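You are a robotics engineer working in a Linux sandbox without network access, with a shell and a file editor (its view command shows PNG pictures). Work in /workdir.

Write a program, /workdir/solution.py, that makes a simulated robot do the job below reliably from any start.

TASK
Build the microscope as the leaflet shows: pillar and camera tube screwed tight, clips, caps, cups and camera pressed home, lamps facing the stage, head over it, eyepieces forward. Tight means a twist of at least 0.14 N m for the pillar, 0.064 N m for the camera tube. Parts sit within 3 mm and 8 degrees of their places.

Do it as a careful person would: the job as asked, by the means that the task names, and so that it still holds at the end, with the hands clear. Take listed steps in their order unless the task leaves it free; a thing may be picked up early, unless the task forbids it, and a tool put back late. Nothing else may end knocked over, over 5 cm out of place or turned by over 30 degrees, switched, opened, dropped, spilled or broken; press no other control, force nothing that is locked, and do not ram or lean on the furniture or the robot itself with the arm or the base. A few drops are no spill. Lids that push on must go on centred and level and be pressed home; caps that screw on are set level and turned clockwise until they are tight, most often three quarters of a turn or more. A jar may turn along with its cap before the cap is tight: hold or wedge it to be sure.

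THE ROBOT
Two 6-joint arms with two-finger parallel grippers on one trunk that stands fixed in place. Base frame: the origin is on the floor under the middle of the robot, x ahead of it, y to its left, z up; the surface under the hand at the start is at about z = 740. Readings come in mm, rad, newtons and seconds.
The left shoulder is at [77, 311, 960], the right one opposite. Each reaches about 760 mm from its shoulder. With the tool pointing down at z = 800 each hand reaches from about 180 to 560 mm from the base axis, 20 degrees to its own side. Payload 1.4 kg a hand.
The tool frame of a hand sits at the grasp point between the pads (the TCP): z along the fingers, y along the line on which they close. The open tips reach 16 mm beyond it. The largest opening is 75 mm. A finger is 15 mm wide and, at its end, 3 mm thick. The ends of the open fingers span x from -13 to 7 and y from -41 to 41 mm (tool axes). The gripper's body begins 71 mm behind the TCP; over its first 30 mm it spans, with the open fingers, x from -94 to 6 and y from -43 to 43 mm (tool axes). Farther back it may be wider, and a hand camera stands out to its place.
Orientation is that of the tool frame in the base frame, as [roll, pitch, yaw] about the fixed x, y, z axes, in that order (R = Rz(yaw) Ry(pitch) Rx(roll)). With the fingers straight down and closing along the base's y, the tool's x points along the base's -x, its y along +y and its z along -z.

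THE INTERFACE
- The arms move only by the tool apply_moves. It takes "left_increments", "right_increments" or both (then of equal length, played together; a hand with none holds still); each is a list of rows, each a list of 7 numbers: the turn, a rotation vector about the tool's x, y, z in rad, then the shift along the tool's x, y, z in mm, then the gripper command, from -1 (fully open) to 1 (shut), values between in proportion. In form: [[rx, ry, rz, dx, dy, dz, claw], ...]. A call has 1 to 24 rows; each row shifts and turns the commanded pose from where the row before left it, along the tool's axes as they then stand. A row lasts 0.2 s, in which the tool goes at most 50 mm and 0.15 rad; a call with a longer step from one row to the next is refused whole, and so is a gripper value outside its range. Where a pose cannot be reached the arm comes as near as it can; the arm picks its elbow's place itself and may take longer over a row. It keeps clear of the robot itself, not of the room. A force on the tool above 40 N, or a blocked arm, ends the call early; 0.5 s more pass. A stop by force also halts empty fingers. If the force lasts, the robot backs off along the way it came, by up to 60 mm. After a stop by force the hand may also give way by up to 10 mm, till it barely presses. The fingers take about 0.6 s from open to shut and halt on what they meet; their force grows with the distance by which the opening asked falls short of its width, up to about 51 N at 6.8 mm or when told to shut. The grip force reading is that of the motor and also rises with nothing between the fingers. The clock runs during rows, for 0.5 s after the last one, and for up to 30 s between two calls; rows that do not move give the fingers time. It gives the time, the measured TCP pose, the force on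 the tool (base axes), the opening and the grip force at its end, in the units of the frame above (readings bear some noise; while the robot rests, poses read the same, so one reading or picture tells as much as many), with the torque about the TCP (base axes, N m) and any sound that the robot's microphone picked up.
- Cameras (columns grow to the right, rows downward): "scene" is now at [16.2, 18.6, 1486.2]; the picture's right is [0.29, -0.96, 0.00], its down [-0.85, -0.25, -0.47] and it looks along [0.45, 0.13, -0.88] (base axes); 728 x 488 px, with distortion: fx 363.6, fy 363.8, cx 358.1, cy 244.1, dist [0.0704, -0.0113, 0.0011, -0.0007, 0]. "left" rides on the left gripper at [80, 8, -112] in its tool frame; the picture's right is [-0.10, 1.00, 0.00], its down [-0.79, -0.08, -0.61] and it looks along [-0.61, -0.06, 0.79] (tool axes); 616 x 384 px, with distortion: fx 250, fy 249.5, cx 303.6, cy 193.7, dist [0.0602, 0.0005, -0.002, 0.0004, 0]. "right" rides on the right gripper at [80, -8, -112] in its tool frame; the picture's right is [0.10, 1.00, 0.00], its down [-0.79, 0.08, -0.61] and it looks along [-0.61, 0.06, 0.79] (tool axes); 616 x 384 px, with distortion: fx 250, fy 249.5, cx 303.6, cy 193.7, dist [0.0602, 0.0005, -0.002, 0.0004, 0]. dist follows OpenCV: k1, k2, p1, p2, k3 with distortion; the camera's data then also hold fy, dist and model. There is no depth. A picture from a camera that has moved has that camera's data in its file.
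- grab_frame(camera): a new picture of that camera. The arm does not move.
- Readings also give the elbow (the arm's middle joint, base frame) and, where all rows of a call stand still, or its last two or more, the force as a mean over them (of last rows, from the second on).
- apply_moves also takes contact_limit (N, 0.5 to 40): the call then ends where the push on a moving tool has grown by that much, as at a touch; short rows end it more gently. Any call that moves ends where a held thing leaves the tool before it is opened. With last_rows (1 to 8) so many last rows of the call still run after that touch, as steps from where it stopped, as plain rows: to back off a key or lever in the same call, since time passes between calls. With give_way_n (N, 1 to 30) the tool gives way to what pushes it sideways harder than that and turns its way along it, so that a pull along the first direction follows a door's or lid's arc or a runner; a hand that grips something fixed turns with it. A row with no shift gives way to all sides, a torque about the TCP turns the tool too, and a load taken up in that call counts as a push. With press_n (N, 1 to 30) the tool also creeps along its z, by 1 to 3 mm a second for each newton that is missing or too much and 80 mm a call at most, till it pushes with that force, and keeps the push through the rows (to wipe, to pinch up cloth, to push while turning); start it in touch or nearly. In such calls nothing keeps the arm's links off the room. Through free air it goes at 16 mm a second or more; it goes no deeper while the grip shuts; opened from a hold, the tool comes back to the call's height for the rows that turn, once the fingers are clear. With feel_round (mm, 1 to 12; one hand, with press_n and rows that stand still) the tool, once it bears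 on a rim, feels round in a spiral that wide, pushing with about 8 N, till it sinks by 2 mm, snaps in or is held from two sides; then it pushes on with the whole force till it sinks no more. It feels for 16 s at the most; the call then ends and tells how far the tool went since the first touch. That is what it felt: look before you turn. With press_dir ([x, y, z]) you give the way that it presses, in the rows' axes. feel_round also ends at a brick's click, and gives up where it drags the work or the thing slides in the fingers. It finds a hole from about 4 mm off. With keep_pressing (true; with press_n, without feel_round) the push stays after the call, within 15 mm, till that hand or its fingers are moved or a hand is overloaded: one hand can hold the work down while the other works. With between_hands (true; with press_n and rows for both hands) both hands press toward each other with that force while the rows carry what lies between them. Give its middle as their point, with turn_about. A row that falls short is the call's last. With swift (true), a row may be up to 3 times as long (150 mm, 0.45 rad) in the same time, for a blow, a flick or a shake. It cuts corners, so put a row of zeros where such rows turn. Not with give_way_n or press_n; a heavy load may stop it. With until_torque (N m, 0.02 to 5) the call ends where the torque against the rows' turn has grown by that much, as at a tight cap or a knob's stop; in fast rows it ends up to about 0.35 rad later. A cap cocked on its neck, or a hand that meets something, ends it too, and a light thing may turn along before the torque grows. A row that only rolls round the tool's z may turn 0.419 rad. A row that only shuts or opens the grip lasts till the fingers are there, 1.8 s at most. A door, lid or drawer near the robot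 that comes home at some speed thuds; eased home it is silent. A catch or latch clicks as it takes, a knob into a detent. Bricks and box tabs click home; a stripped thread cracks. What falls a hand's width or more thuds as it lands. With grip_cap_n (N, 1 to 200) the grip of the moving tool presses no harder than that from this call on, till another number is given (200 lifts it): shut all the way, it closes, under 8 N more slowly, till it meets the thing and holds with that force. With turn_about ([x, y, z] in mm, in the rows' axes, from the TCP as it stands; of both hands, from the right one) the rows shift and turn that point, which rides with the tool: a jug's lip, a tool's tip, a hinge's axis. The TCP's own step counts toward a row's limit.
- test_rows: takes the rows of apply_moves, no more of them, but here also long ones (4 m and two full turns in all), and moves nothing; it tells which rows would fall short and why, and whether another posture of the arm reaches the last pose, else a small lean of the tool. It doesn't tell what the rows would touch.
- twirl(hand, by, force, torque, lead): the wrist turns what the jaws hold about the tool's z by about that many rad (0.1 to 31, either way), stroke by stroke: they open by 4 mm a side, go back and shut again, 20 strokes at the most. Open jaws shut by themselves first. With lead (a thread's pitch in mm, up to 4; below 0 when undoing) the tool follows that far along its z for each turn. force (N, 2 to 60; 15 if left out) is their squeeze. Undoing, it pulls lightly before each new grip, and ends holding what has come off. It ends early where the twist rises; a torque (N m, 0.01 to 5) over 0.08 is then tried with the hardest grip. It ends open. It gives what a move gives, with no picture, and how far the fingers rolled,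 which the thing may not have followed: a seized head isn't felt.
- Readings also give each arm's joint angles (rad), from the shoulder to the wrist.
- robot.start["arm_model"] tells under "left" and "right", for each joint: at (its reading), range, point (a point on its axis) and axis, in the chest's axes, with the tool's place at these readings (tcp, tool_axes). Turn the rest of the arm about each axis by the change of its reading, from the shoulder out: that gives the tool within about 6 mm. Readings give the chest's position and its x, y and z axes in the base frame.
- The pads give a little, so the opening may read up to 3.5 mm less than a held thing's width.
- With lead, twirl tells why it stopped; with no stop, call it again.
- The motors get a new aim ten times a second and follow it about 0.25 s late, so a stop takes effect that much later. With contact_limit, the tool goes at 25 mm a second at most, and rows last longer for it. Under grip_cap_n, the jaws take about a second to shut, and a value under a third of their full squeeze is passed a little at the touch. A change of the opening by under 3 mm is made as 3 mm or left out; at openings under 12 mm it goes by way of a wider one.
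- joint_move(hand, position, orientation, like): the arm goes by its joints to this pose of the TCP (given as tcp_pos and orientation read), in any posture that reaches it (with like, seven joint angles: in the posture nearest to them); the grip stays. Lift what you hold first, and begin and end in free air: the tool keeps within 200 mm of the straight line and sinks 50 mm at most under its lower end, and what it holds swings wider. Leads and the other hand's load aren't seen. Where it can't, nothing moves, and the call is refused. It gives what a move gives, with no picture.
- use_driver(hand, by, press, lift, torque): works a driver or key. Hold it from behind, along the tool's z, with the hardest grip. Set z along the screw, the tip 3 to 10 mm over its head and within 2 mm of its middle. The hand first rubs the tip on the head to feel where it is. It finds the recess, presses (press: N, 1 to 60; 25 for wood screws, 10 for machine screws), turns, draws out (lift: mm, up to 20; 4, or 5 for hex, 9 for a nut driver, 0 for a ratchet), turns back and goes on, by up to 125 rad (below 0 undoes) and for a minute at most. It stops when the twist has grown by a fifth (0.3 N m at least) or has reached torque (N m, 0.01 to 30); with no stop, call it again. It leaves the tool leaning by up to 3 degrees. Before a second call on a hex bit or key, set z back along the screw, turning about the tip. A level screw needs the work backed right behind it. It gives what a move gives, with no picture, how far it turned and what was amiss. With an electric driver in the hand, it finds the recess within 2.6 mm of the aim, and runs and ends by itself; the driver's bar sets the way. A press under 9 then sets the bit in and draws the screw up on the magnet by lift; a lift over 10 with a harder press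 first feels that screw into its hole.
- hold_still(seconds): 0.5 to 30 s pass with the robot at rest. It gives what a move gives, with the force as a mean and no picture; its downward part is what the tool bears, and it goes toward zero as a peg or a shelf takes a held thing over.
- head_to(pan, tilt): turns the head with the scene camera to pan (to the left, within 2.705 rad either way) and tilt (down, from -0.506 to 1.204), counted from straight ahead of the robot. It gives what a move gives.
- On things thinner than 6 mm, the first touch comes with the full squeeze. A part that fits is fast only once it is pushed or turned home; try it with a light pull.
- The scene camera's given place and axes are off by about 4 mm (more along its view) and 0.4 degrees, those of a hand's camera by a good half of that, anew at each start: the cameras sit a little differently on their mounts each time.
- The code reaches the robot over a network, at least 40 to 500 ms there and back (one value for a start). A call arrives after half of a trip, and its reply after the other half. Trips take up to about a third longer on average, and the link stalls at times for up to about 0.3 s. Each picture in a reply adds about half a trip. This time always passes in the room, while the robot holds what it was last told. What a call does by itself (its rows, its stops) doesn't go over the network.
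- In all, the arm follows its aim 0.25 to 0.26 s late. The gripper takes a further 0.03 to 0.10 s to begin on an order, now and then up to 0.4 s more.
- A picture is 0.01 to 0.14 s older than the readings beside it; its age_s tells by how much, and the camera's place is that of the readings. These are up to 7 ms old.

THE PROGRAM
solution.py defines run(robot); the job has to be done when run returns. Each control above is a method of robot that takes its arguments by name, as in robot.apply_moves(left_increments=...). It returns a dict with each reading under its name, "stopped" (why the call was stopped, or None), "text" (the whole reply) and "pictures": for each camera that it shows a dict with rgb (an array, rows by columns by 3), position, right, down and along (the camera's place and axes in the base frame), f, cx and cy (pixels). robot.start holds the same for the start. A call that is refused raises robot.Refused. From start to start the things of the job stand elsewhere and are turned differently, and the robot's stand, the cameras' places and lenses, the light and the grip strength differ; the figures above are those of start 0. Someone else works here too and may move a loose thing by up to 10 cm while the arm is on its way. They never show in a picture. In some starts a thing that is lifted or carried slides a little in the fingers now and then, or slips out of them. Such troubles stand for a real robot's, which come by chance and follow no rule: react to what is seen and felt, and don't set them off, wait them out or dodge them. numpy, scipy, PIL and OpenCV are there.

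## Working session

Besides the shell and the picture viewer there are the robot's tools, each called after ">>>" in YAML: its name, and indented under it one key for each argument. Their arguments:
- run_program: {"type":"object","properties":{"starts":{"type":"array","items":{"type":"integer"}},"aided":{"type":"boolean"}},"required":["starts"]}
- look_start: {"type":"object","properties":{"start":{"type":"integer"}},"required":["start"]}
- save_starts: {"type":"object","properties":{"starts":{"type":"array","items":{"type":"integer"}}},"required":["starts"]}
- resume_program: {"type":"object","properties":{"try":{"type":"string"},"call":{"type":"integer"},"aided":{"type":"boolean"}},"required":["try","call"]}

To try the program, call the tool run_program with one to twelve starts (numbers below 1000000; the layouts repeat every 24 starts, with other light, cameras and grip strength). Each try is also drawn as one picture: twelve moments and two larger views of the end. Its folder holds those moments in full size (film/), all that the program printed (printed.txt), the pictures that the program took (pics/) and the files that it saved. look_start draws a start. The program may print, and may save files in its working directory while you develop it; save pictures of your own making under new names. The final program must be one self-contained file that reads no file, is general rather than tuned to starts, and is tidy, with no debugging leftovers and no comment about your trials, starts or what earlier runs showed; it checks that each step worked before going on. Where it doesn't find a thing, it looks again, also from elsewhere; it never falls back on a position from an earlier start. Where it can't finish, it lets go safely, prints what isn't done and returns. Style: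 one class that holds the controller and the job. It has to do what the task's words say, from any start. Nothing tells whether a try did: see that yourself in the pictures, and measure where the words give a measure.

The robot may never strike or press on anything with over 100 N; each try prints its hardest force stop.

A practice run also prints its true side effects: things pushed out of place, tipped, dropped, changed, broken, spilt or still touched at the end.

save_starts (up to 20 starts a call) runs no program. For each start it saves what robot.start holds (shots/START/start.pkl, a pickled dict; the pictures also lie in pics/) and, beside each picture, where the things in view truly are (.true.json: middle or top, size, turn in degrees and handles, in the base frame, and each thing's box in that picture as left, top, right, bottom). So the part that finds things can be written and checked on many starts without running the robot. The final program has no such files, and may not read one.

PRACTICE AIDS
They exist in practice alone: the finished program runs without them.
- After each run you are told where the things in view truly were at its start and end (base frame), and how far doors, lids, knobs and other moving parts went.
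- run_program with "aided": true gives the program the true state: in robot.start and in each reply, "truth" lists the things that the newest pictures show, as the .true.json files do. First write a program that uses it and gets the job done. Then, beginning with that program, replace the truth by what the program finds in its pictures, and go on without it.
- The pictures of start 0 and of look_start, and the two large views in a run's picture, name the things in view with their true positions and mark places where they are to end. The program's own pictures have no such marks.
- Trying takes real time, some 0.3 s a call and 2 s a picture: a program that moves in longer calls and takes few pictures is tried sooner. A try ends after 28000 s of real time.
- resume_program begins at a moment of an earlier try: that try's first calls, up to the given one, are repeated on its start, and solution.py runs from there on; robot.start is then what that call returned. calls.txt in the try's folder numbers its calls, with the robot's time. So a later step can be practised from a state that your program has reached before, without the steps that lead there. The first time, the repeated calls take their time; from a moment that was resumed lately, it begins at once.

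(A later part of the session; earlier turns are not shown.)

```bash
cd /workdir; cat src/c_*.py src/d_*.py
```

```text
# ---------------------------------------------------------------- the kit

DECK = 22.0
TUBE_AXIS = np.array([0, -math.sin(30 * DEG), math.cos(30 * DEG)])


def ring(inner, outer, height, material, at=(0, 0, 0)):
    return lathe([(r, z, material) for r, z in ((inner, 0), (outer, 0), (outer, height), (inner, height), (inner, 0))], at)


def socket(x, y, mouth, bore):
    section = [(0, 0), (mouth, 0), (mouth, DECK), (bore, DECK - 2), (bore, DECK - 10), (0, DECK - 10)]
    return lathe([(r, z, BLACK) for r, z in section], (x, y, 0))


def post(x, y, radius, bore, height):
    return lathe([(0, 0, TRAY), (radius, 0, TRAY), (radius, height, TRAY), (bore, height, TRAY), (bore, 6, TRAY),
                  (0, 6, TRAY)], (x, y, 0))


SOCKETS = [(x, 10, 4.4, 2.2) for x in (-22, 22)] + [(x, 22, 6.4, 4.2) for x in (-64, 64)]
GOOSENECK = [(0, 0, 24.5), (0, -0.3, 45.6), (0, -6, 56.7), (0, -20.7, 61.1)]
SHAPES = {
    "base": Shape(
        block((-85, -110, 0), (85, 110, DECK), WHITE), *(socket(*s) for s in SOCKETS),
        lathe([(0, 0, WHITE), (30.3, 0, WHITE), (30.3, DECK, BLACK), (30.2, DECK - 3.5, BLACK), (20.1, DECK - 3.5, WHITE),
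               (20.1, DECK - 6.5, WHITE), (13.8, DECK - 6.5, CREAM), (0, DECK - 6.5, CREAM)], (0, -30, 0)),
        lathe([(0, DECK, WHITE), (18, DECK, WHITE), (18, 30, WHITE), (4.2, 30, METAL), (4.2, 40.5, METAL), (0, 40.5, METAL)],
              (0, 75, 0)),
        bores=[s[:3] for s in SOCKETS] + [(0, -30, 30.2)]),
    "filter": Shape(rod((0, 0, 0), (0, 0, 3), 20, BLUE)),
    "plate": Shape(rod((0, 0, 0), (0, 0, 5), 30, BLACK)),
    "clip": Shape(
        lathe([(r, z, METAL) for r, z in ((0, -8), (1.2, -8), (1.9, -6.5), (1.9, 0), (5.5, 0), (5.5, 13.5), (4.5, 14.5),
                                          (0, 14.5))]),
        block((-4.2, -38.8, 2.2), (4.2, -4.5, 3.2), METAL), spacing=1.5),
    "lamp": Shape(
        lathe([(0, -11, METAL), (3, -11, METAL), (4, -9.5, METAL), (4, 0, BLACK), (7.3, 0, BLACK), (7.3, 20.5, BLACK),
               (5.2, 24.5, BLACK), (0, 24.5, BLACK)]),
        *(rod(a, b, 2.4, METAL) for a, b in zip(GOOSENECK, GOOSENECK[1:])),
        lathe([(0, 0, BLACK), (4.8, 0, BLACK), (8.5, 6.4, BLACK), (8.5, 20.5, BLACK), (7.3, 20.5, CREAM), (0, 20.5, CREAM)],
              (0, -15.2, 59.7), (0, -math.cos(32 * DEG), -math.sin(32 * DEG))), spacing=2),
    "pillar": Shape(lathe([(r, z, METAL) for r, z in ((0, 13), (4.3, 13), (4.3, 0), (11, 0), (11, 148.8), (9, 150.8),
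                                                      (7.2, 150.8), (7.2, 158), (0, 158))])),
    "sleeve": Shape(ring(11.5, 16, 70, BLACK)),
    "arm": Shape(
        ring(11.8, 22.2, 46, WHITE), ring(27, 34.2, 17.5, WHITE, (0, -105.5, 0)),
        block((-17, -58.5, 0), (17, -14, 46), WHITE, 1), block((-15, -76.5, 0), (15, -56, 17.6), WHITE, 1),
        *(lathe([(0, 17, BLACK), (14.35, 17, BLACK), (14.35, 31, BLACK), (13.3, 32, BLACK), (0, 32, BLACK)],
                (0, -39.4, 26.7), way * X) for way in (1, -1))),
    "cap": Shape(lathe([(r, z, BLACK) for r, z in ((0, 8), (7.3, 8), (7.3, 0), (13, 0), (13, 12.2), (11.1, 16), (0, 16))]),
                 spacing=2),
    "head": Shape(
        lathe([(0, -33, BLACK), (20.5, -33, BLACK), (25, -23, BLACK), (25, 0, WHITE), (32, 0, WHITE), (32, 6, WHITE),
               (29.4, 11, BLACK), (29.4, 23, WHITE), (29.4, 27.4, WHITE), (0, 27.4, WHITE)]),
        block((-28, -26, 27.4), (28, 32, 61), WHITE, 3), block((-45, -56.5, 30), (45, -20.5, 56.5), WHITE, 3),
        lathe([(0, 61, METAL), (10, 61, METAL), (10, 67.5, METAL), (7.2, 67.5, BLACK), (0, 67.5, BLACK)], (0, 8, 0)),
        *(lathe([(r, z, BLACK) for r, z in ((0, -42), (15, -42), (15, 0), (12, 0), (12, -21), (0, -21))],
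                (x, -56.4, 82.7), TUBE_AXIS) for x in (-28, 28))),
    "tube": Shape(lathe([(0, 10, BLACK), (10, 10, METAL), (10, 0, METAL), (15, 0, METAL), (15, 13.4, BLACK),
                         (15, 27.1, METAL), (15, 32.1, METAL), (14, 33.1, METAL), (10.2, 33.1, BLACK), (10.2, 39.3, BLACK),
                         (0, 39.3, BLACK)]), spacing=2),
    "camera": Shape(
        block((-19, -19, 6), (19, 19, 36), BLUE, 2.3), ring(10.4, 15, 6, BLACK), rod((0, 0, 35), (0, 0, 36.1), 9, BLACK),
        spacing=2),
    "eyepiece": Shape(lathe([(0, -19.5, METAL), (11.3, -19.5, METAL), (11.3, 0, BLACK), (14.5, 0, BLACK), (14.5, 23.3, BLACK),
                             (12.5, 23.3, BLACK), (12.5, 26.4, BLACK), (11.2, 27.9, BLACK), (10.2, 27.9, WHITE),
                             (7.1, 27.9, BLACK), (0, 27.9, BLACK)]), spacing=2),
    "cup": Shape(lathe([(r, z, BLACK) for r, z in ((12.4, 0), (15.8, 0), (16.9, 13.5), (12.4, 13.5), (10, 6), (12.4, 5),
                                                   (12.4, 0))]), spacing=2),
    "wide tray": Shape(
        block((-120, -70, 0), (180, 70, 4.5), TRAY), rod((0, 0, 4.5), (0, 0, 14), 15, TRAY),
        rod((-80, 0, 4.5), (-80, 0, 14), 12, TRAY), post(71, 12, 7, 3, 19), post(116, 12, 7, 3, 19),
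        post(159, 52, 9.5, 4.6, 21), post(159, -27, 9.5, 4.6, 21), spacing=4),
    "small tray": Shape(block((-170, -68, 0), (40, 52, 4.5), TRAY), ring(26, 32, 42, TRAY, (-100, 0, 0)), spacing=4),
    "leaflet": Shape(block((0, -218, 0), (4, 218, 308), WHITE, pose=frame(axes=rot(38 * DEG * Y))), spacing=10),
}
WEIGHTS = {"head": 0.35, "pillar": 0.15, "arm": 0.15}


def finger(way):
    cuts = [[(x, way * y, z) for x in (7.5, back) for y in (inner, outer)] for z, back, inner, outer in FINGER_SECTIONS]
    return Shape(solid(cuts[0] + cuts[1], HAND), solid(cuts[1] + cuts[2], HAND), solid(sum(cuts[2:], []), HAND), spacing=2)


FINGER_SECTIONS = [(16.2, -3, 0, 3), (-9, -24, 0.1, 6.8), (-36, -58, 2.3, 18.1), (-50, -93, 3.5, 24), (-68, -93, 4.5, 24)]
FINGERS = {way: finger(way) for way in (1, -1)}
GRIPPER = Shape(block((-94, -52, -101), (6, 52, -71), NOTHING), block((-2, -64, -72), (9, 64, -59), NOTHING),
                rod((-44, 0, -100), (-44, 0, -200), 38, NOTHING), block((-10, -14, -140), (98, 14, -127), NOTHING), spacing=50)
LINKS = [Shape(rod((0, 0, -45), (0, 0, length + 45), 52, NOTHING), spacing=50) for length in (264, 252, 74)]
BENCH = Shape(block((0, -600, 0), (1100, -45, 25), NOTHING), block((450, -600, 0), (1100, -60, 120), NOTHING), spacing=50)
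TRUNK = Shape(block((-200, -405, 815), (157, 405, 897), NOTHING), rod((0, 0, 897), (0, 0, 1400), 35, NOTHING),
              *(rod((60, y, 897), (60, y, 1000), 55, NOTHING) for y in (300, -300)), spacing=50)


# ---------------------------------------------------------------- pictures and the edges in them

TABLE = 740.0


class Picture:
    """One picture with its lens, and the camera's pose as the robot reads it."""

    def __init__(self, data):
        self.rgb = np.asarray(data["rgb"])
        self.height, self.width = self.rgb.shape[:2]
        self.lens = np.array([[data["f"], 0, data["cx"]], [0, data["fy"], data["cy"]], [0, 0, 1.0]])
        self.distortion = np.array(data["dist"], float)
        self.read = frame(data["position"], square(np.column_stack([data["right"], data["down"], data["along"]])))
        self.smooth = cv2.GaussianBlur(self.rgb.astype(np.float32), (0, 0), 0.7)

    def project(self, points):
        """Pixels of points given in the camera's frame."""
        depth = np.maximum(points[..., 2], 1e-3)
        x, y = np.clip(points[..., 0] / depth, -2.2, 2.2), np.clip(points[..., 1] / depth, -2.2, 2.2)
        k1, k2, p1, p2, _ = self.distortion
        r2 = x * x + y * y
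        scale = 1 + (k1 + k2 * np.minimum(r2, 3.5)) * np.minimum(r2, 3.5)
        return np.stack([self.lens[0, 0] * (x * scale + 2 * p1 * x * y + p2 * (r2 + 2 * x * x)) + self.lens[0, 2],
                         self.lens[1, 1] * (y * scale + p1 * (r2 + 2 * y * y) + 2 * p2 * x * y) + self.lens[1, 2]], -1)

    def rays(self, pixels):
        """Unit rays through pixels, in the camera's frame."""
        flat = cv2.undistortPointsIter(np.asarray(pixels, float).reshape(-1, 1, 2), self.lens, self.distortion,
                                       None, None, (cv2.TERM_CRITERIA_COUNT, 12, 0)).reshape(-1, 2)
        return unit(np.column_stack([flat, np.ones(len(flat))]))

    def contains(self, pixels, margin=0):
        return ((pixels[..., 0] >= margin) & (pixels[..., 0] <= self.width - 1 - margin)
                & (pixels[..., 1] >= margin) & (pixels[..., 1] <= self.height - 1 - margin))

    def sample(self, pixels, image=None):
        pixels = np.asarray(pixels, np.float32)
        return cv2.remap(self.smooth if image is None else image, pixels[..., 0], pixels[..., 1], cv2.INTER_LINEAR,
                         borderMode=cv2.BORDER_REPLICATE)


def cast(scene, camera, rays):
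    """Depth, material and owner (index into the scene, -1 for the table) along rays of a camera."""
    rays = rays @ camera[:3, :3].T
    depth = np.where(rays[:, 2] < -1e-3, (TABLE - 6 - camera[2, 3]) / np.minimum(rays[:, 2], -1e-3), 1e5)
    material, owner = np.where(depth < 1500, MAT, NOTHING), np.full(len(rays), -1)
    for index, (shape, pose) in enumerate(scene):
        far, kind = shape.cast((camera[:3, 3] - pose[:3, 3]) @ pose[:3, :3], rays @ pose[:3, :3])
        nearer = far < depth
        depth[nearer], material[nearer], owner[nearer] = far[nearer], kind[nearer], index
    return depth, material, owner


class Edges:
    """The visible edges of one thing of a scene, and the picture's contrast across each of them."""

    STEP = 0.5

    def __init__(self, picture, camera, scene, index, most=360):
        shape, pose = scene[index]
        self.picture = picture
        seen = inverse(camera) @ pose
        points, directions, exists = shape.outline(inverse(seen)[:3, 3])
        inside = apply(seen, points)
        pixels = picture.project(inside)
        tangents = picture.project(inside + 0.2 * directions @ seen[:3, :3].T) - pixels
        sight = np.linalg.norm(tangents, axis=1) * inside[:, 2] / (0.2 * picture.lens[0, 0])
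        ids = np.flatnonzero(exists & (inside[:, 2] > 20) & picture.contains(pixels, 3) & (sight > 0.25))
        ids = ids[np.linspace(0, len(ids) - 1, min(len(ids), 3 * most)).astype(int)]
        self.count = 0
        if not len(ids):
            return
        far = np.linalg.norm(inside[ids], axis=1)
        ids = ids[cast(scene, camera, inside[ids] / far[:, None])[0] > far - 1.2]
        if not len(ids):
            return
        normals = unit(tangents[ids])[:, ::-1] * [1, -1]
        far = np.linalg.norm(inside[ids], axis=1)
        beside = np.concatenate([pixels[ids] + way * normals for way in (-1.6, -0.3, 0.3, 1.6)])
        depth, material, owner = (v.reshape(4, -1) for v in cast(scene, camera, picture.rays(beside)))
        sharp = (material[1] != material[2]) | (np.abs(depth[1] - depth[2]) > 6)
        sharp |= (material[0] != material[3]) & (ids >= len(points) - len(shape.ridges))
        thin = (material[0] == material[3]) & (material[1] != material[2])
        before, after = np.where(thin, material[1], material[0]), np.where(thin, material[2], material[3])
        contrast = COLOURS[after] - COLOURS[before]
        hidden = ((owner != index) & (owner >= 0) & ((depth < far - 2) | (material == NOTHING))).any(0)
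        keep = sharp & ~hidden & (owner == index).any(0) & (np.linalg.norm(contrast, axis=1) > 45)
        keep = np.flatnonzero(keep)
        keep = keep[np.linspace(0, len(keep) - 1, min(len(keep), most)).astype(int)]
        self.ids, self.count = ids[keep], len(keep)
        self.points, self.pixels, self.normals = points[self.ids], pixels[self.ids], normals[keep]
        self.shiny = ((before == METAL) | (after == METAL))[keep] & ((before != BLACK) & (after != BLACK))[keep]
        self.weight = np.where(self.shiny, 0.5, 1.0)
        self.contrast, self.before, self.after = contrast[keep], before[keep], after[keep]

    def measure(self, reach):
        """Samples the picture across each edge, so many pixels to both sides."""
        self.reach, contrast, before, after = reach, self.contrast, self.before, self.after
        self.offsets = np.arange(-self.reach, self.reach + 0.01, self.STEP)
        steps = np.arange(-self.reach - 1, self.reach + 1.01, self.STEP)
        line = self.pixels[:, None] + steps[None, :, None] * self.normals[:, None]
        sideways = self.normals[:, None, ::-1] * [0.8, -0.8]
        colours = (self.picture.sample(line + sideways) + self.picture.sample(line - sideways)) / 2
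        change = colours[:, 4:] - colours[:, :-4]
        level = (colours[:, 4:] + colours[:, :-4]).mean(2) / 2
        response = np.einsum("nsc,nc->ns", change, unit(contrast))
        grey = change.sum(2) / math.sqrt(3)
        green = (change @ [-0.75, 0.65, 0.1]) * ((after == MAT).astype(float) - (before == MAT))[:, None]
        on_mat = ((after == MAT) | (before == MAT))[:, None]
        shiny = np.where(on_mat, np.maximum(2.0 * green + 0.45 * np.abs(grey), 0),
                         0.8 * np.where(((before == WHITE) | (after == WHITE))[:, None], response, np.abs(grey)))
        response = np.where(self.shiny[:, None], shiny, response) * self.picture.contains(line[:, 2:-2])
        clearness = np.maximum(response, 0) / (0.25 * level + 25)
        self.strength = np.clip((clearness - 0.1) / 0.45, 0, 1)
        left, middle, right = response[:, :-2], response[:, 1:-1], response[:, 2:]
        peak = (middle > left) & (middle >= right)
        self.peaks = self.offsets[1:-1] + self.STEP * np.clip((right - left) / np.maximum(
            2 * (2 * middle - left - right), 1e-9), -0.5, 0.5)
        self.belief = peak * self.strength[:, 1:-1] * (0.6 + 0.4 * np.minimum(clearness[:, 1:-1] / 2, 1))

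    def score(self, moves):
        """How well the edges fit when each is moved along its normal; one row of moves per guess."""
        columns = np.rint((moves + self.reach) / self.STEP).astype(int)
        found = self.strength[np.arange(self.count), np.clip(columns, 0, len(self.offsets) - 1)]
        return (found * (np.abs(moves) <= self.reach)) @ self.weight / self.weight.sum()

    def match(self, moves, spread):
        """For each edge, where the picture has it and how sure that is, given that it is expected at moves."""
        likely = self.belief * np.exp(-0.5 * ((self.peaks - moves[:, None]) / spread) ** 2)
        total = likely.sum(1)
        return (likely * self.peaks).sum(1) / np.maximum(total, 1e-9), self.weight * total / (total + 0.15)

    def motion(self, camera, pose):
        """Where the edges lie along their normals for these poses, and how that changes with a step of the thing."""
        world = apply(pose, self.points)
        inside = (world - camera[:3, 3]) @ camera[:3, :3]
        pixels = self.picture.project(inside)
        slopes = np.stack([((self.picture.project(inside + 0.05 * axis) - pixels) * self.normals).sum(1) / 0.05
                           for axis in (X, Y, Z)], 1) @ camera[:3, :3].T
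        return ((pixels - self.pixels) * self.normals).sum(1), np.hstack([slopes, cross(world - pose[:3, 3], slopes)])


def search(edges, slopes, prior):
    """The step, drawn from a wide prior, under which the edges fit best."""
    random, root = np.random.default_rng(0), np.linalg.cholesky(prior)
    middle, scatter, best = np.zeros(6), np.eye(6), np.zeros((1, 6))
    for _ in range(8):
        guesses = np.vstack([best, middle + random.standard_normal((700, 6)) @ scatter.T])
        merit = edges.score(guesses @ (slopes @ root).T) - 0.004 * (guesses ** 2).sum(1)
        best = guesses[np.argsort(-merit)[:24]]
        middle, scatter = best[:5].mean(0), np.linalg.cholesky(np.cov(best.T) + 2e-4 * np.eye(6))
    return root @ best[0]


def align(picture, camera, scene, index, prior):
    """Fits a thing's edges, given the covariance of its pose against the camera.

    Gives the step to where it is seen, the information in the picture about that step with its gradient,
    and the share of its edges that were found; None if too little of it is in view."""
    shape, start = scene[index]
    scene, step, stiff = list(scene), np.zeros(6), np.linalg.inv(prior)
    edges = Edges(picture, camera, scene, index)
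    if edges.count < 14:
        return None
    slopes = edges.motion(camera, start)[1]
    doubt = math.sqrt(np.percentile(((slopes @ prior) * slopes).sum(1), 85))
    if doubt > 1.7:
        edges.measure(min(round(3 * doubt) + 2, 45))
        step = search(edges, slopes, prior)
    for spreads in ([(2.5, 1.8, 1.3)] if doubt > 4 else []) + [(1.6, 1.2, 0.9, 0.8)]:
        if step.any():
            scene[index] = shape, nudged(start, step)
            edges = Edges(picture, camera, scene, index)
            if edges.count < 14:
                return step, np.zeros((6, 6)), np.zeros(6), 0.0
        edges.measure(round(3 * spreads[0]))
        for width in spreads:
            moves, slopes = edges.motion(camera, nudged(start, step))
            found, weight = edges.match(moves, width)
            information = slopes.T @ (slopes * weight[:, None]) / width ** 2
            gradient = slopes.T @ (weight * (found - moves)) / width ** 2 + information @ step
            step = np.linalg.solve(stiff + information, gradient)
    return step, information, gradient, weight.sum() / edges.weight.sum()
```

```bash
cd /workdir; cat src/e_*.py src/f_*.py
```

```text
# ---------------------------------------------------------------- the arms' build

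SIDE = {"left": 1, "right": -1}
UPPER_ARM, FOREARM, WRIST, REACH = 264.0, np.array([-60.0, 0, 245.0]), 74.0, np.array([44.0, 0, 166.3])
JOINT_LOW = np.array([-2.5, -1.53, 0.035, -1.535, -1.535, -2.059])
JOINT_HIGH = np.array([2.5, 2.05, 3.05, 1.535, 1.535, 2.059])
MASSES = np.array([1.2, 0.9, 0.45, 0.4, 0.75])


def spin(axis, angles):
    """Rotation matrices about coordinate axis 0, 1 or 2, for any array of angles."""
    angles = np.asarray(angles, float)
    m = np.zeros(angles.shape + (3, 3))
    i, j = (axis + 1) % 3, (axis + 2) % 3
    m[..., axis, axis] = 1
    m[..., i, i] = m[..., j, j] = np.cos(angles)
    m[..., j, i] = np.sin(angles)
    m[..., i, j] = -m[..., j, i]
    return m


def frames(places, axes):
    poses = np.zeros(np.broadcast_shapes(np.shape(places)[:-1], np.shape(axes)[:-2]) + (4, 4))
    poses[..., :3, :3], poses[..., :3, 3], poses[..., 3, 3] = axes, places, 1
    return poses


def spread(poses, points):
    """Points given in a frame, placed at each of an array of poses."""
    return points @ np.swapaxes(poses[..., :3, :3], -1, -2) + poses[..., None, :3, 3]


def shoulder(hand):
    return np.array([60.0, 300.0 * SIDE[hand], 960.0])


def skeleton(hand, joints):
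    """The tool's pose, and a point on each joint's axis with that axis; for any array of postures."""
    a = np.asarray(joints, float)
    foot = spin(2, a[..., 0])
    upper, fore, wrist = (foot @ spin(1, a[..., 1:n].sum(-1)) for n in (2, 3, 4))
    tool = wrist @ spin(0, a[..., 4]) @ spin(2, a[..., 5])
    steps = [shoulder(hand) + 0 * foot[..., 0], 20 * foot[..., 0], UPPER_ARM * upper[..., 2], fore @ FOREARM,
             WRIST * wrist[..., 2], 0 * foot[..., 0]]
    points = np.cumsum(np.stack(steps, -2), -2)
    axes = np.stack([foot[..., 2], foot[..., 1], foot[..., 1], foot[..., 1], wrist[..., 0], tool[..., 2]], -2)
    return frames(points[..., 5, :] + tool @ REACH, tool), points, axes


def forward(hand, joints):
    return skeleton(hand, joints)[0]


def backward(hand, poses):
    """The elbow-up posture for any array of tool poses; out of reach, the elbow's angle leaves its range."""
    axes = poses[..., :3, :3]
    w = poses[..., :3, 3] - axes @ REACH - shoulder(hand)
    yaw = np.arctan2(w[..., 1], w[..., 0])
    r = spin(2, -yaw) @ axes
    pitch = (np.arctan2(r[..., 0, 2], r[..., 2, 2]) + math.pi / 2) % (2 * math.pi) - math.pi / 2
    out, up = np.hypot(w[..., 0], w[..., 1]) - 20 - WRIST * np.sin(pitch), w[..., 2] - WRIST * np.cos(pitch)
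    fore = np.linalg.norm(FOREARM)
    cosine = (out ** 2 + up ** 2 - UPPER_ARM ** 2 - fore ** 2) / (2 * UPPER_ARM * fore)
    bend = np.arccos(np.clip(cosine, -1, 1))
    lift = np.arctan2(out, up) - np.arctan2(fore * np.sin(bend), UPPER_ARM + fore * np.cos(bend))
    elbow = bend - math.atan2(FOREARM[0], FOREARM[2])
    return np.stack([yaw, lift, elbow - 3 * np.maximum(cosine - 1, 0), pitch - lift - elbow,
                     -np.arcsin(np.clip(r[..., 1, 2], -1, 1)), np.arctan2(r[..., 1, 0], r[..., 1, 1])], -1)


def slack(joints):
    """How far a posture is from the nearest joint limit or from a stretched elbow."""
    room = np.minimum(joints - JOINT_LOW, JOINT_HIGH - joints)
    room[..., 2] = np.minimum(room[..., 2], (joints[..., 2] - 0.33) / 2.5)
    return room.min(-1)


def jacobian(hand, joints, point=None):
    """The step of the tool, taken at a point, for a turn of each joint."""
    tool, points, axes = skeleton(hand, joints)
    return np.vstack([cross(axes, (tool[:3, 3] if point is None else point) - points).T, axes.T])


def burden(hand, joints, load=0.0):
    """The torque in N m that the arm's own weight and a load in kg put on each joint."""
    tool, points, axes = skeleton(hand, joints)
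    middles = np.vstack([(points[1:4] + points[2:5]) / 2, points[5], apply(tool, [-30, 0, -90]), tool[:3, 3]])
    weights = -9.81e-3 * np.append(MASSES, load)[:, None] * Z
    return np.array([axes[j] @ cross(middles - points[j], weights)[max(j - 1, 0):].sum(0) for j in range(6)])


def tool_pose(reply, hand):
    return frame(reply[hand + "_tcp_pos"], Rotation.from_euler("xyz", reply[hand + "_orientation"]).as_matrix())


def joint_angles(reply, hand):
    yaw, lift, _, elbow, pitch, swivel, roll = reply[hand + "_joint angles"]
    return np.array([yaw, lift, elbow, pitch, swivel - math.pi / 2, roll]) * np.where([1, 0, 0, 0, 1, 1], -SIDE[hand], 1)


def gripper_balls():
    """Balls that fill a gripper: x, y, z in the tool's frame, radius, and the share of the opening that adds to y."""
    balls, sections = [], np.array(FINGER_SECTIONS[::-1]).T
    for z in (14.7, 11, 6.5, 1, -6, -15, -26, -40, -57):
        back, inner, outer = (np.interp(z, sections[0], values) for values in sections[1:])
        r = (outer - inner) / 2
        for x in np.linspace(back + r, 7.5 - r, int((7.5 - back - 2 * r) / (2 * r + 1.5)) + 2):
            balls += [(x, way * (inner + r), z, r, way / 2) for way in (1, -1)]
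    balls += [(x, way * 23, z, 5, way / 2) for x in (-89, 3) for z in (-52, -63) for way in (1, -1)]
    balls += [(x, y, -86, 17, 0) for x in (-79, -56, -32, -9) for y in (-28, 0, 28)]
    balls += [(x, y, -72, 6, 0) for x in (-89, 1) for y in (-39, -13, 13, 39)]
    balls += [(-44, 0, -125, 38, 0), (-44, 0, -166, 44, 0), (5, 0, -122, 16, 0), (32, 0, -124, 14, 0), (58, 0, -124, 14, 0),
              (84, 0, -124, 22, 0)]
    return np.array(balls)


BALLS = gripper_balls()
LINK_BALLS = [(1, 0.6, 42), (1, 1.0, 48), (2, 0.25, 46), (2, 0.5, 40), (2, 0.75, 38), (2, 1.0, 44), (3, 0.5, 42)]
RADII = np.concatenate([BALLS[:, 3], [r for _, _, r in LINK_BALLS], [42]])


def balls(hand, joints, width):
    """The middles of the balls that fill the gripper and the arm, for any array of postures."""
    tool, points, axes = skeleton(hand, joints)
    inside = BALLS[:, :3] + np.asarray(width, float)[..., None, None] * BALLS[:, 4:] * Y
    links = [points[..., j, :] * (1 - f) + points[..., j + 1, :] * f for j, f, _ in LINK_BALLS]
    motor = points[..., 4, :] - 42 * axes[..., 4, :]
    return np.concatenate([spread(tool, inside), np.stack(links + [motor], -2)], -2)


# ---------------------------------------------------------------- what is known of the arms and the things

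OFFSET, FLEX, LASH, PLAY, FOOT, MOUNT = (slice(i, i + 6) for i in range(0, 36, 6))
PLAY_SPREAD = np.array([0.8, 0.9, 1.2, 2, 2, 2]) * 1e-3
ARM_ERRORS = np.concatenate([np.zeros(6), [0, 0.8, 0.3, 7.4, 9, 0], [-1.5, -0.5, -0.1, -0.5, 0, -1], np.zeros(18)]) * 1e-3
ARM_SPREAD = np.concatenate([[0.02, 0.02, 0.02, 0.05, 0.03, 0.04], [0, 0.001, 0.002, 0.005, 0.007, 0], np.full(6, 0.001),
                             PLAY_SPREAD, [14, 10, 8, 0.004, 0.006, 0.004], [1.8, 1.8, 2.5, 0.004, 0.004, 0.004]])
SCENE_SPREAD = np.array([4, 4, 7, 0.008, 0.008, 0.008])
FIRST = {"left": 0, "right": 36, "scene": 72, "things": 78}


def both(axes):
    return np.kron(np.eye(2), axes[:3, :3])


def doubt(shift, turn):
    """The covariance of a step with these deviations in mm and degrees, one number or three for each."""
    return np.diag(np.concatenate([np.broadcast_to(shift, 3), np.broadcast_to(turn, 3) * DEG]) ** 2)


class Thing:
    """A part or a fixture. Its pose counts from its holder: the room (None), a hand's name or another thing."""

    def __init__(self, kind, pose):
        self.kind, self.shape, self.pose, self.holder = kind, SHAPES[kind], pose, None
        self.seat, self.pinched, self.turns = None, None, 0.0


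class Belief:
    """One Kalman filter over the errors of the arms and the cameras and the poses of all things."""

    def __init__(self):
        self.things, self.errors = [], np.concatenate([ARM_ERRORS, ARM_ERRORS, np.zeros(6)])
        self.covariance = np.diag(np.concatenate([ARM_SPREAD, ARM_SPREAD, SCENE_SPREAD]) ** 2)
        self.read, self.width, self.mounts, self.mat = {}, {}, {}, None
        self.way, self.push = ({hand: np.zeros(6) for hand in SIDE} for _ in range(2))

    def span(self, owner, part=slice(0, 6)):
        first = FIRST[owner] if isinstance(owner, str) else FIRST["things"] + 6 * self.things.index(owner)
        return slice(first + part.start, first + part.stop)

    def take_reading(self, hand, joints, width):
        """An arm's play changes as it moves, so what was learnt of it fades."""
        kept = math.exp(-np.linalg.norm(joints - self.read.get(hand, joints)) / 0.35)
        span = self.span(hand, PLAY)
        self.errors[span] *= kept
        self.covariance[span] *= kept
        self.covariance[:, span] *= kept
        self.covariance[span, span] += (1 - kept ** 2) * np.diag(PLAY_SPREAD ** 2)
        self.way[hand] = np.clip(self.way[hand] + (joints - self.read.get(hand, joints)) / 0.0015, -1, 1)
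        self.read[hand], self.width[hand] = joints, width

    def held(self, hand):
        return next((thing for thing in self.things if thing.holder == hand), None)

    def torques(self, hand, read):
        """What weighs on an arm's joints: itself, its load and the push that it gives."""
        return burden(hand, read, self.load(hand)) - self.push[hand]

    def load(self, hand):
        return sum(WEIGHTS.get(thing.kind, 0) for thing in self.things if thing.holder == hand)

    def bend(self, hand, read):
        """What has to be added to an arm's readings to get its true joint angles."""
        offset, flex, lash, play = (self.errors[self.span(hand, part)] for part in (OFFSET, FLEX, LASH, PLAY))
        return offset + flex * self.torques(hand, read) + lash * self.way[hand] + play

    def posture(self, hand):
        return self.read[hand] + self.bend(hand, self.read[hand])

    def foot(self, hand):
        """Takes an arm's nominal frame to the room's."""
        return nudged(frame(shoulder(hand)), self.errors[self.span(hand, FOOT)]) @ frame(-shoulder(hand))

    def locate(self, owner):
        """The pose of a hand's tool or of a thing, and its step for a step of each of the filter's unknowns."""
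        slopes = np.zeros((6, len(self.covariance)))
        if owner is None:
            return np.eye(4), slopes
        if isinstance(owner, str):
            joints, foot = self.posture(owner), self.foot(owner)
            pose, moves = foot @ forward(owner, joints), both(foot) @ jacobian(owner, joints)
            slopes[:, self.span(owner, OFFSET)] = slopes[:, self.span(owner, PLAY)] = moves
            slopes[:, self.span(owner, FLEX)] = moves * self.torques(owner, self.read[owner])
            slopes[:, self.span(owner, LASH)] = moves * self.way[owner]
            slopes[:, self.span(owner, FOOT)] = lever(pose[:3, 3] - shoulder(owner))
            return pose, slopes
        holder, slopes = self.locate(owner.holder)
        pose = holder @ owner.pose
        slopes = lever(pose[:3, 3] - holder[:3, 3]) @ slopes
        slopes[:, self.span(owner)] += both(pose)
        return pose, slopes

    def pose(self, owner):
        if owner is None:
            return np.eye(4)
        if isinstance(owner, str):
            return self.foot(owner) @ forward(owner, self.posture(owner))
        return self.pose(owner.holder) @ owner.pose

    def camera(self, name, picture):
        if name == "scene":
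            pose, slopes, span = picture.read, np.zeros((6, len(self.covariance))), self.span(name)
        else:
            tool, slopes = self.locate(name)
            mount = self.mounts.setdefault(name, inverse(forward(name, self.read[name])) @ picture.read)
            pose, span = tool @ mount, self.span(name, MOUNT)
            slopes = lever(pose[:3, 3] - tool[:3, 3]) @ slopes
        slopes[:, span] += both(pose)
        return pose @ nudged(np.eye(4), self.errors[span]), slopes

    def add(self, kind, pose, covariance):
        """A new thing; the covariance is that of a step of its middle, in the room's axes."""
        thing = Thing(kind, pose)
        self.things.append(thing)
        self.covariance = np.pad(self.covariance, (0, 6))
        self.loosen(thing, covariance)
        return thing

    def forget(self, thing):
        kept = np.delete(np.arange(len(self.covariance)), self.span(thing))
        self.covariance = self.covariance[np.ix_(kept, kept)]
        self.things.remove(thing)

    def loosen(self, thing, covariance, step=np.zeros(6)):
        """Allows that a thing has moved against its holder; counted as a step of its middle in the room's axes."""
        own = lever(-thing.shape.middle) @ both(self.pose(thing)).T
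        self.covariance[self.span(thing), self.span(thing)] += own @ covariance @ own.T
        thing.pose = thing.pose @ nudged(np.eye(4), own @ step)

    def in_grip(self, part, shift, turn):
        """The covariance of a step of a held part's middle, for deviations at the pinched point in the tool's axes."""
        moves = lever(self.pose(part)[:3, :3] @ (part.shape.middle - part.pinched)) @ both(self.pose(part.holder))
        return moves @ doubt(shift, turn) @ moves.T

    def pin(self, thing, pose, covariance):
        """Sets a thing's pose against its holder afresh; the covariance is that of a step in its own frame."""
        span, thing.pose = self.span(thing), pose
        self.covariance[span] = self.covariance[:, span] = 0
        self.covariance[span, span] = covariance

    def hand_over(self, thing, holder):
        """From now on a thing rides with another holder."""
        (pose, slopes), (base, base_slopes), span = self.locate(thing), self.locate(holder), self.span(thing)
        change = np.eye(len(self.covariance))
        change[span] = both(pose).T @ (slopes - lever(pose[:3, 3] - base[:3, 3]) @ base_slopes)
        self.covariance = change @ self.covariance @ change.T
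        thing.holder, thing.pose = holder, inverse(base) @ pose

    def update(self, slopes, information, gradient, floor):
        """Takes in evidence on the step that slopes stand for, which is never better than floor."""
        shared = self.covariance @ slopes.T
        gain = shared @ np.linalg.inv(np.eye(len(slopes)) + information @ (slopes @ shared + floor))
        change = gain @ gradient
        self.covariance -= gain @ information @ shared.T
        self.covariance = (self.covariance + self.covariance.T) / 2
        self.errors += change[:FIRST["things"]]
        for thing in self.things:
            thing.pose = thing.pose @ nudged(np.eye(4), change[self.span(thing)])

    def constrain(self, slopes, wanted, deviation):
        """Takes in that the steps which slopes stand for have these values."""
        information = np.diag(1 / np.broadcast_to(deviation, len(slopes)) ** 2)
        self.update(slopes, information, information @ wanted, 0)

    def between(self, thing, other, point):
        """The slopes of a thing's step against another thing or a hand, taken at a point of the room."""
        (a, slopes), (b, other_slopes) = self.locate(thing), self.locate(other)
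        return lever(point - a[:3, 3]) @ slopes - lever(point - b[:3, 3]) @ other_slopes

    def scene(self, *hands):
        """The shapes and poses of all things, then of the four fingers, then of the rest of the robot."""
        fingers, rest = [], [(TRUNK, np.eye(4))]
        for hand in hands or SIDE:
            tool, joints = self.pose(hand), apply(self.foot(hand), skeleton(hand, self.posture(hand))[1])
            fingers += [(FINGERS[way], tool @ frame(way * self.width[hand] / 2 * Y)) for way in (1, -1)]
            rest += [(link, frame(a, rot(swing(Z, b - a)))) for link, a, b in zip(LINKS, joints[1:], joints[2:])]
            rest.append((GRIPPER, tool))
        return [(thing.shape, self.pose(thing)) for thing in self.things] + fingers + rest

    def observe(self, name, picture, thing, least=0.42, extra=None):
        """Fits a thing, or with thing = 0 or 1 a finger of the camera's hand, and learns from it if it fits.

        Gives the share of its edges that were found, or None if it is out of sight. With extra, the thing may have
        moved by a step of that covariance, and nothing is learnt: the share comes with the step that was seen."""
        scene, (camera, camera_slopes) = self.scene(), self.camera(name, picture)
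        if isinstance(thing, Thing):
            index, (pose, slopes) = self.things.index(thing), self.locate(thing)
        else:
            index, (tool, slopes) = len(self.things) + 2 * list(SIDE).index(name) + thing, self.locate(name)
            pose = scene[index][1]
            slopes = lever(pose[:3, 3] - tool[:3, 3]) @ slopes
        shape = scene[index][0]
        slopes = slopes - lever(pose[:3, 3] - camera[:3, 3]) @ camera_slopes
        sight = apply(pose, shape.middle) - camera[:3, 3]
        blur = 0.2 + 0.12 * np.linalg.norm(sight) / picture.lens[0, 0]
        floor = doubt(blur, blur / shape.radius / DEG)
        floor[:3, :3] += np.outer(sight, sight) * (blur / shape.radius) ** 2
        to_origin = lever(-pose[:3, :3] @ shape.middle)
        floor = to_origin @ floor @ to_origin.T
        prior = slopes @ self.covariance @ slopes.T + floor + (0 if extra is None else to_origin @ extra @ to_origin.T)
        fit = align(picture, camera, scene, index, prior)
        if fit is None:
            return None
        step, information, gradient, share = fit
        if extra is not None:
            return share, lever(pose[:3, :3] @ shape.middle) @ step
        if step @ np.linalg.solve(prior, step) > 40:
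            return 0.0
        if share > least:
            self.update(slopes, information, gradient, floor)
        return share
```

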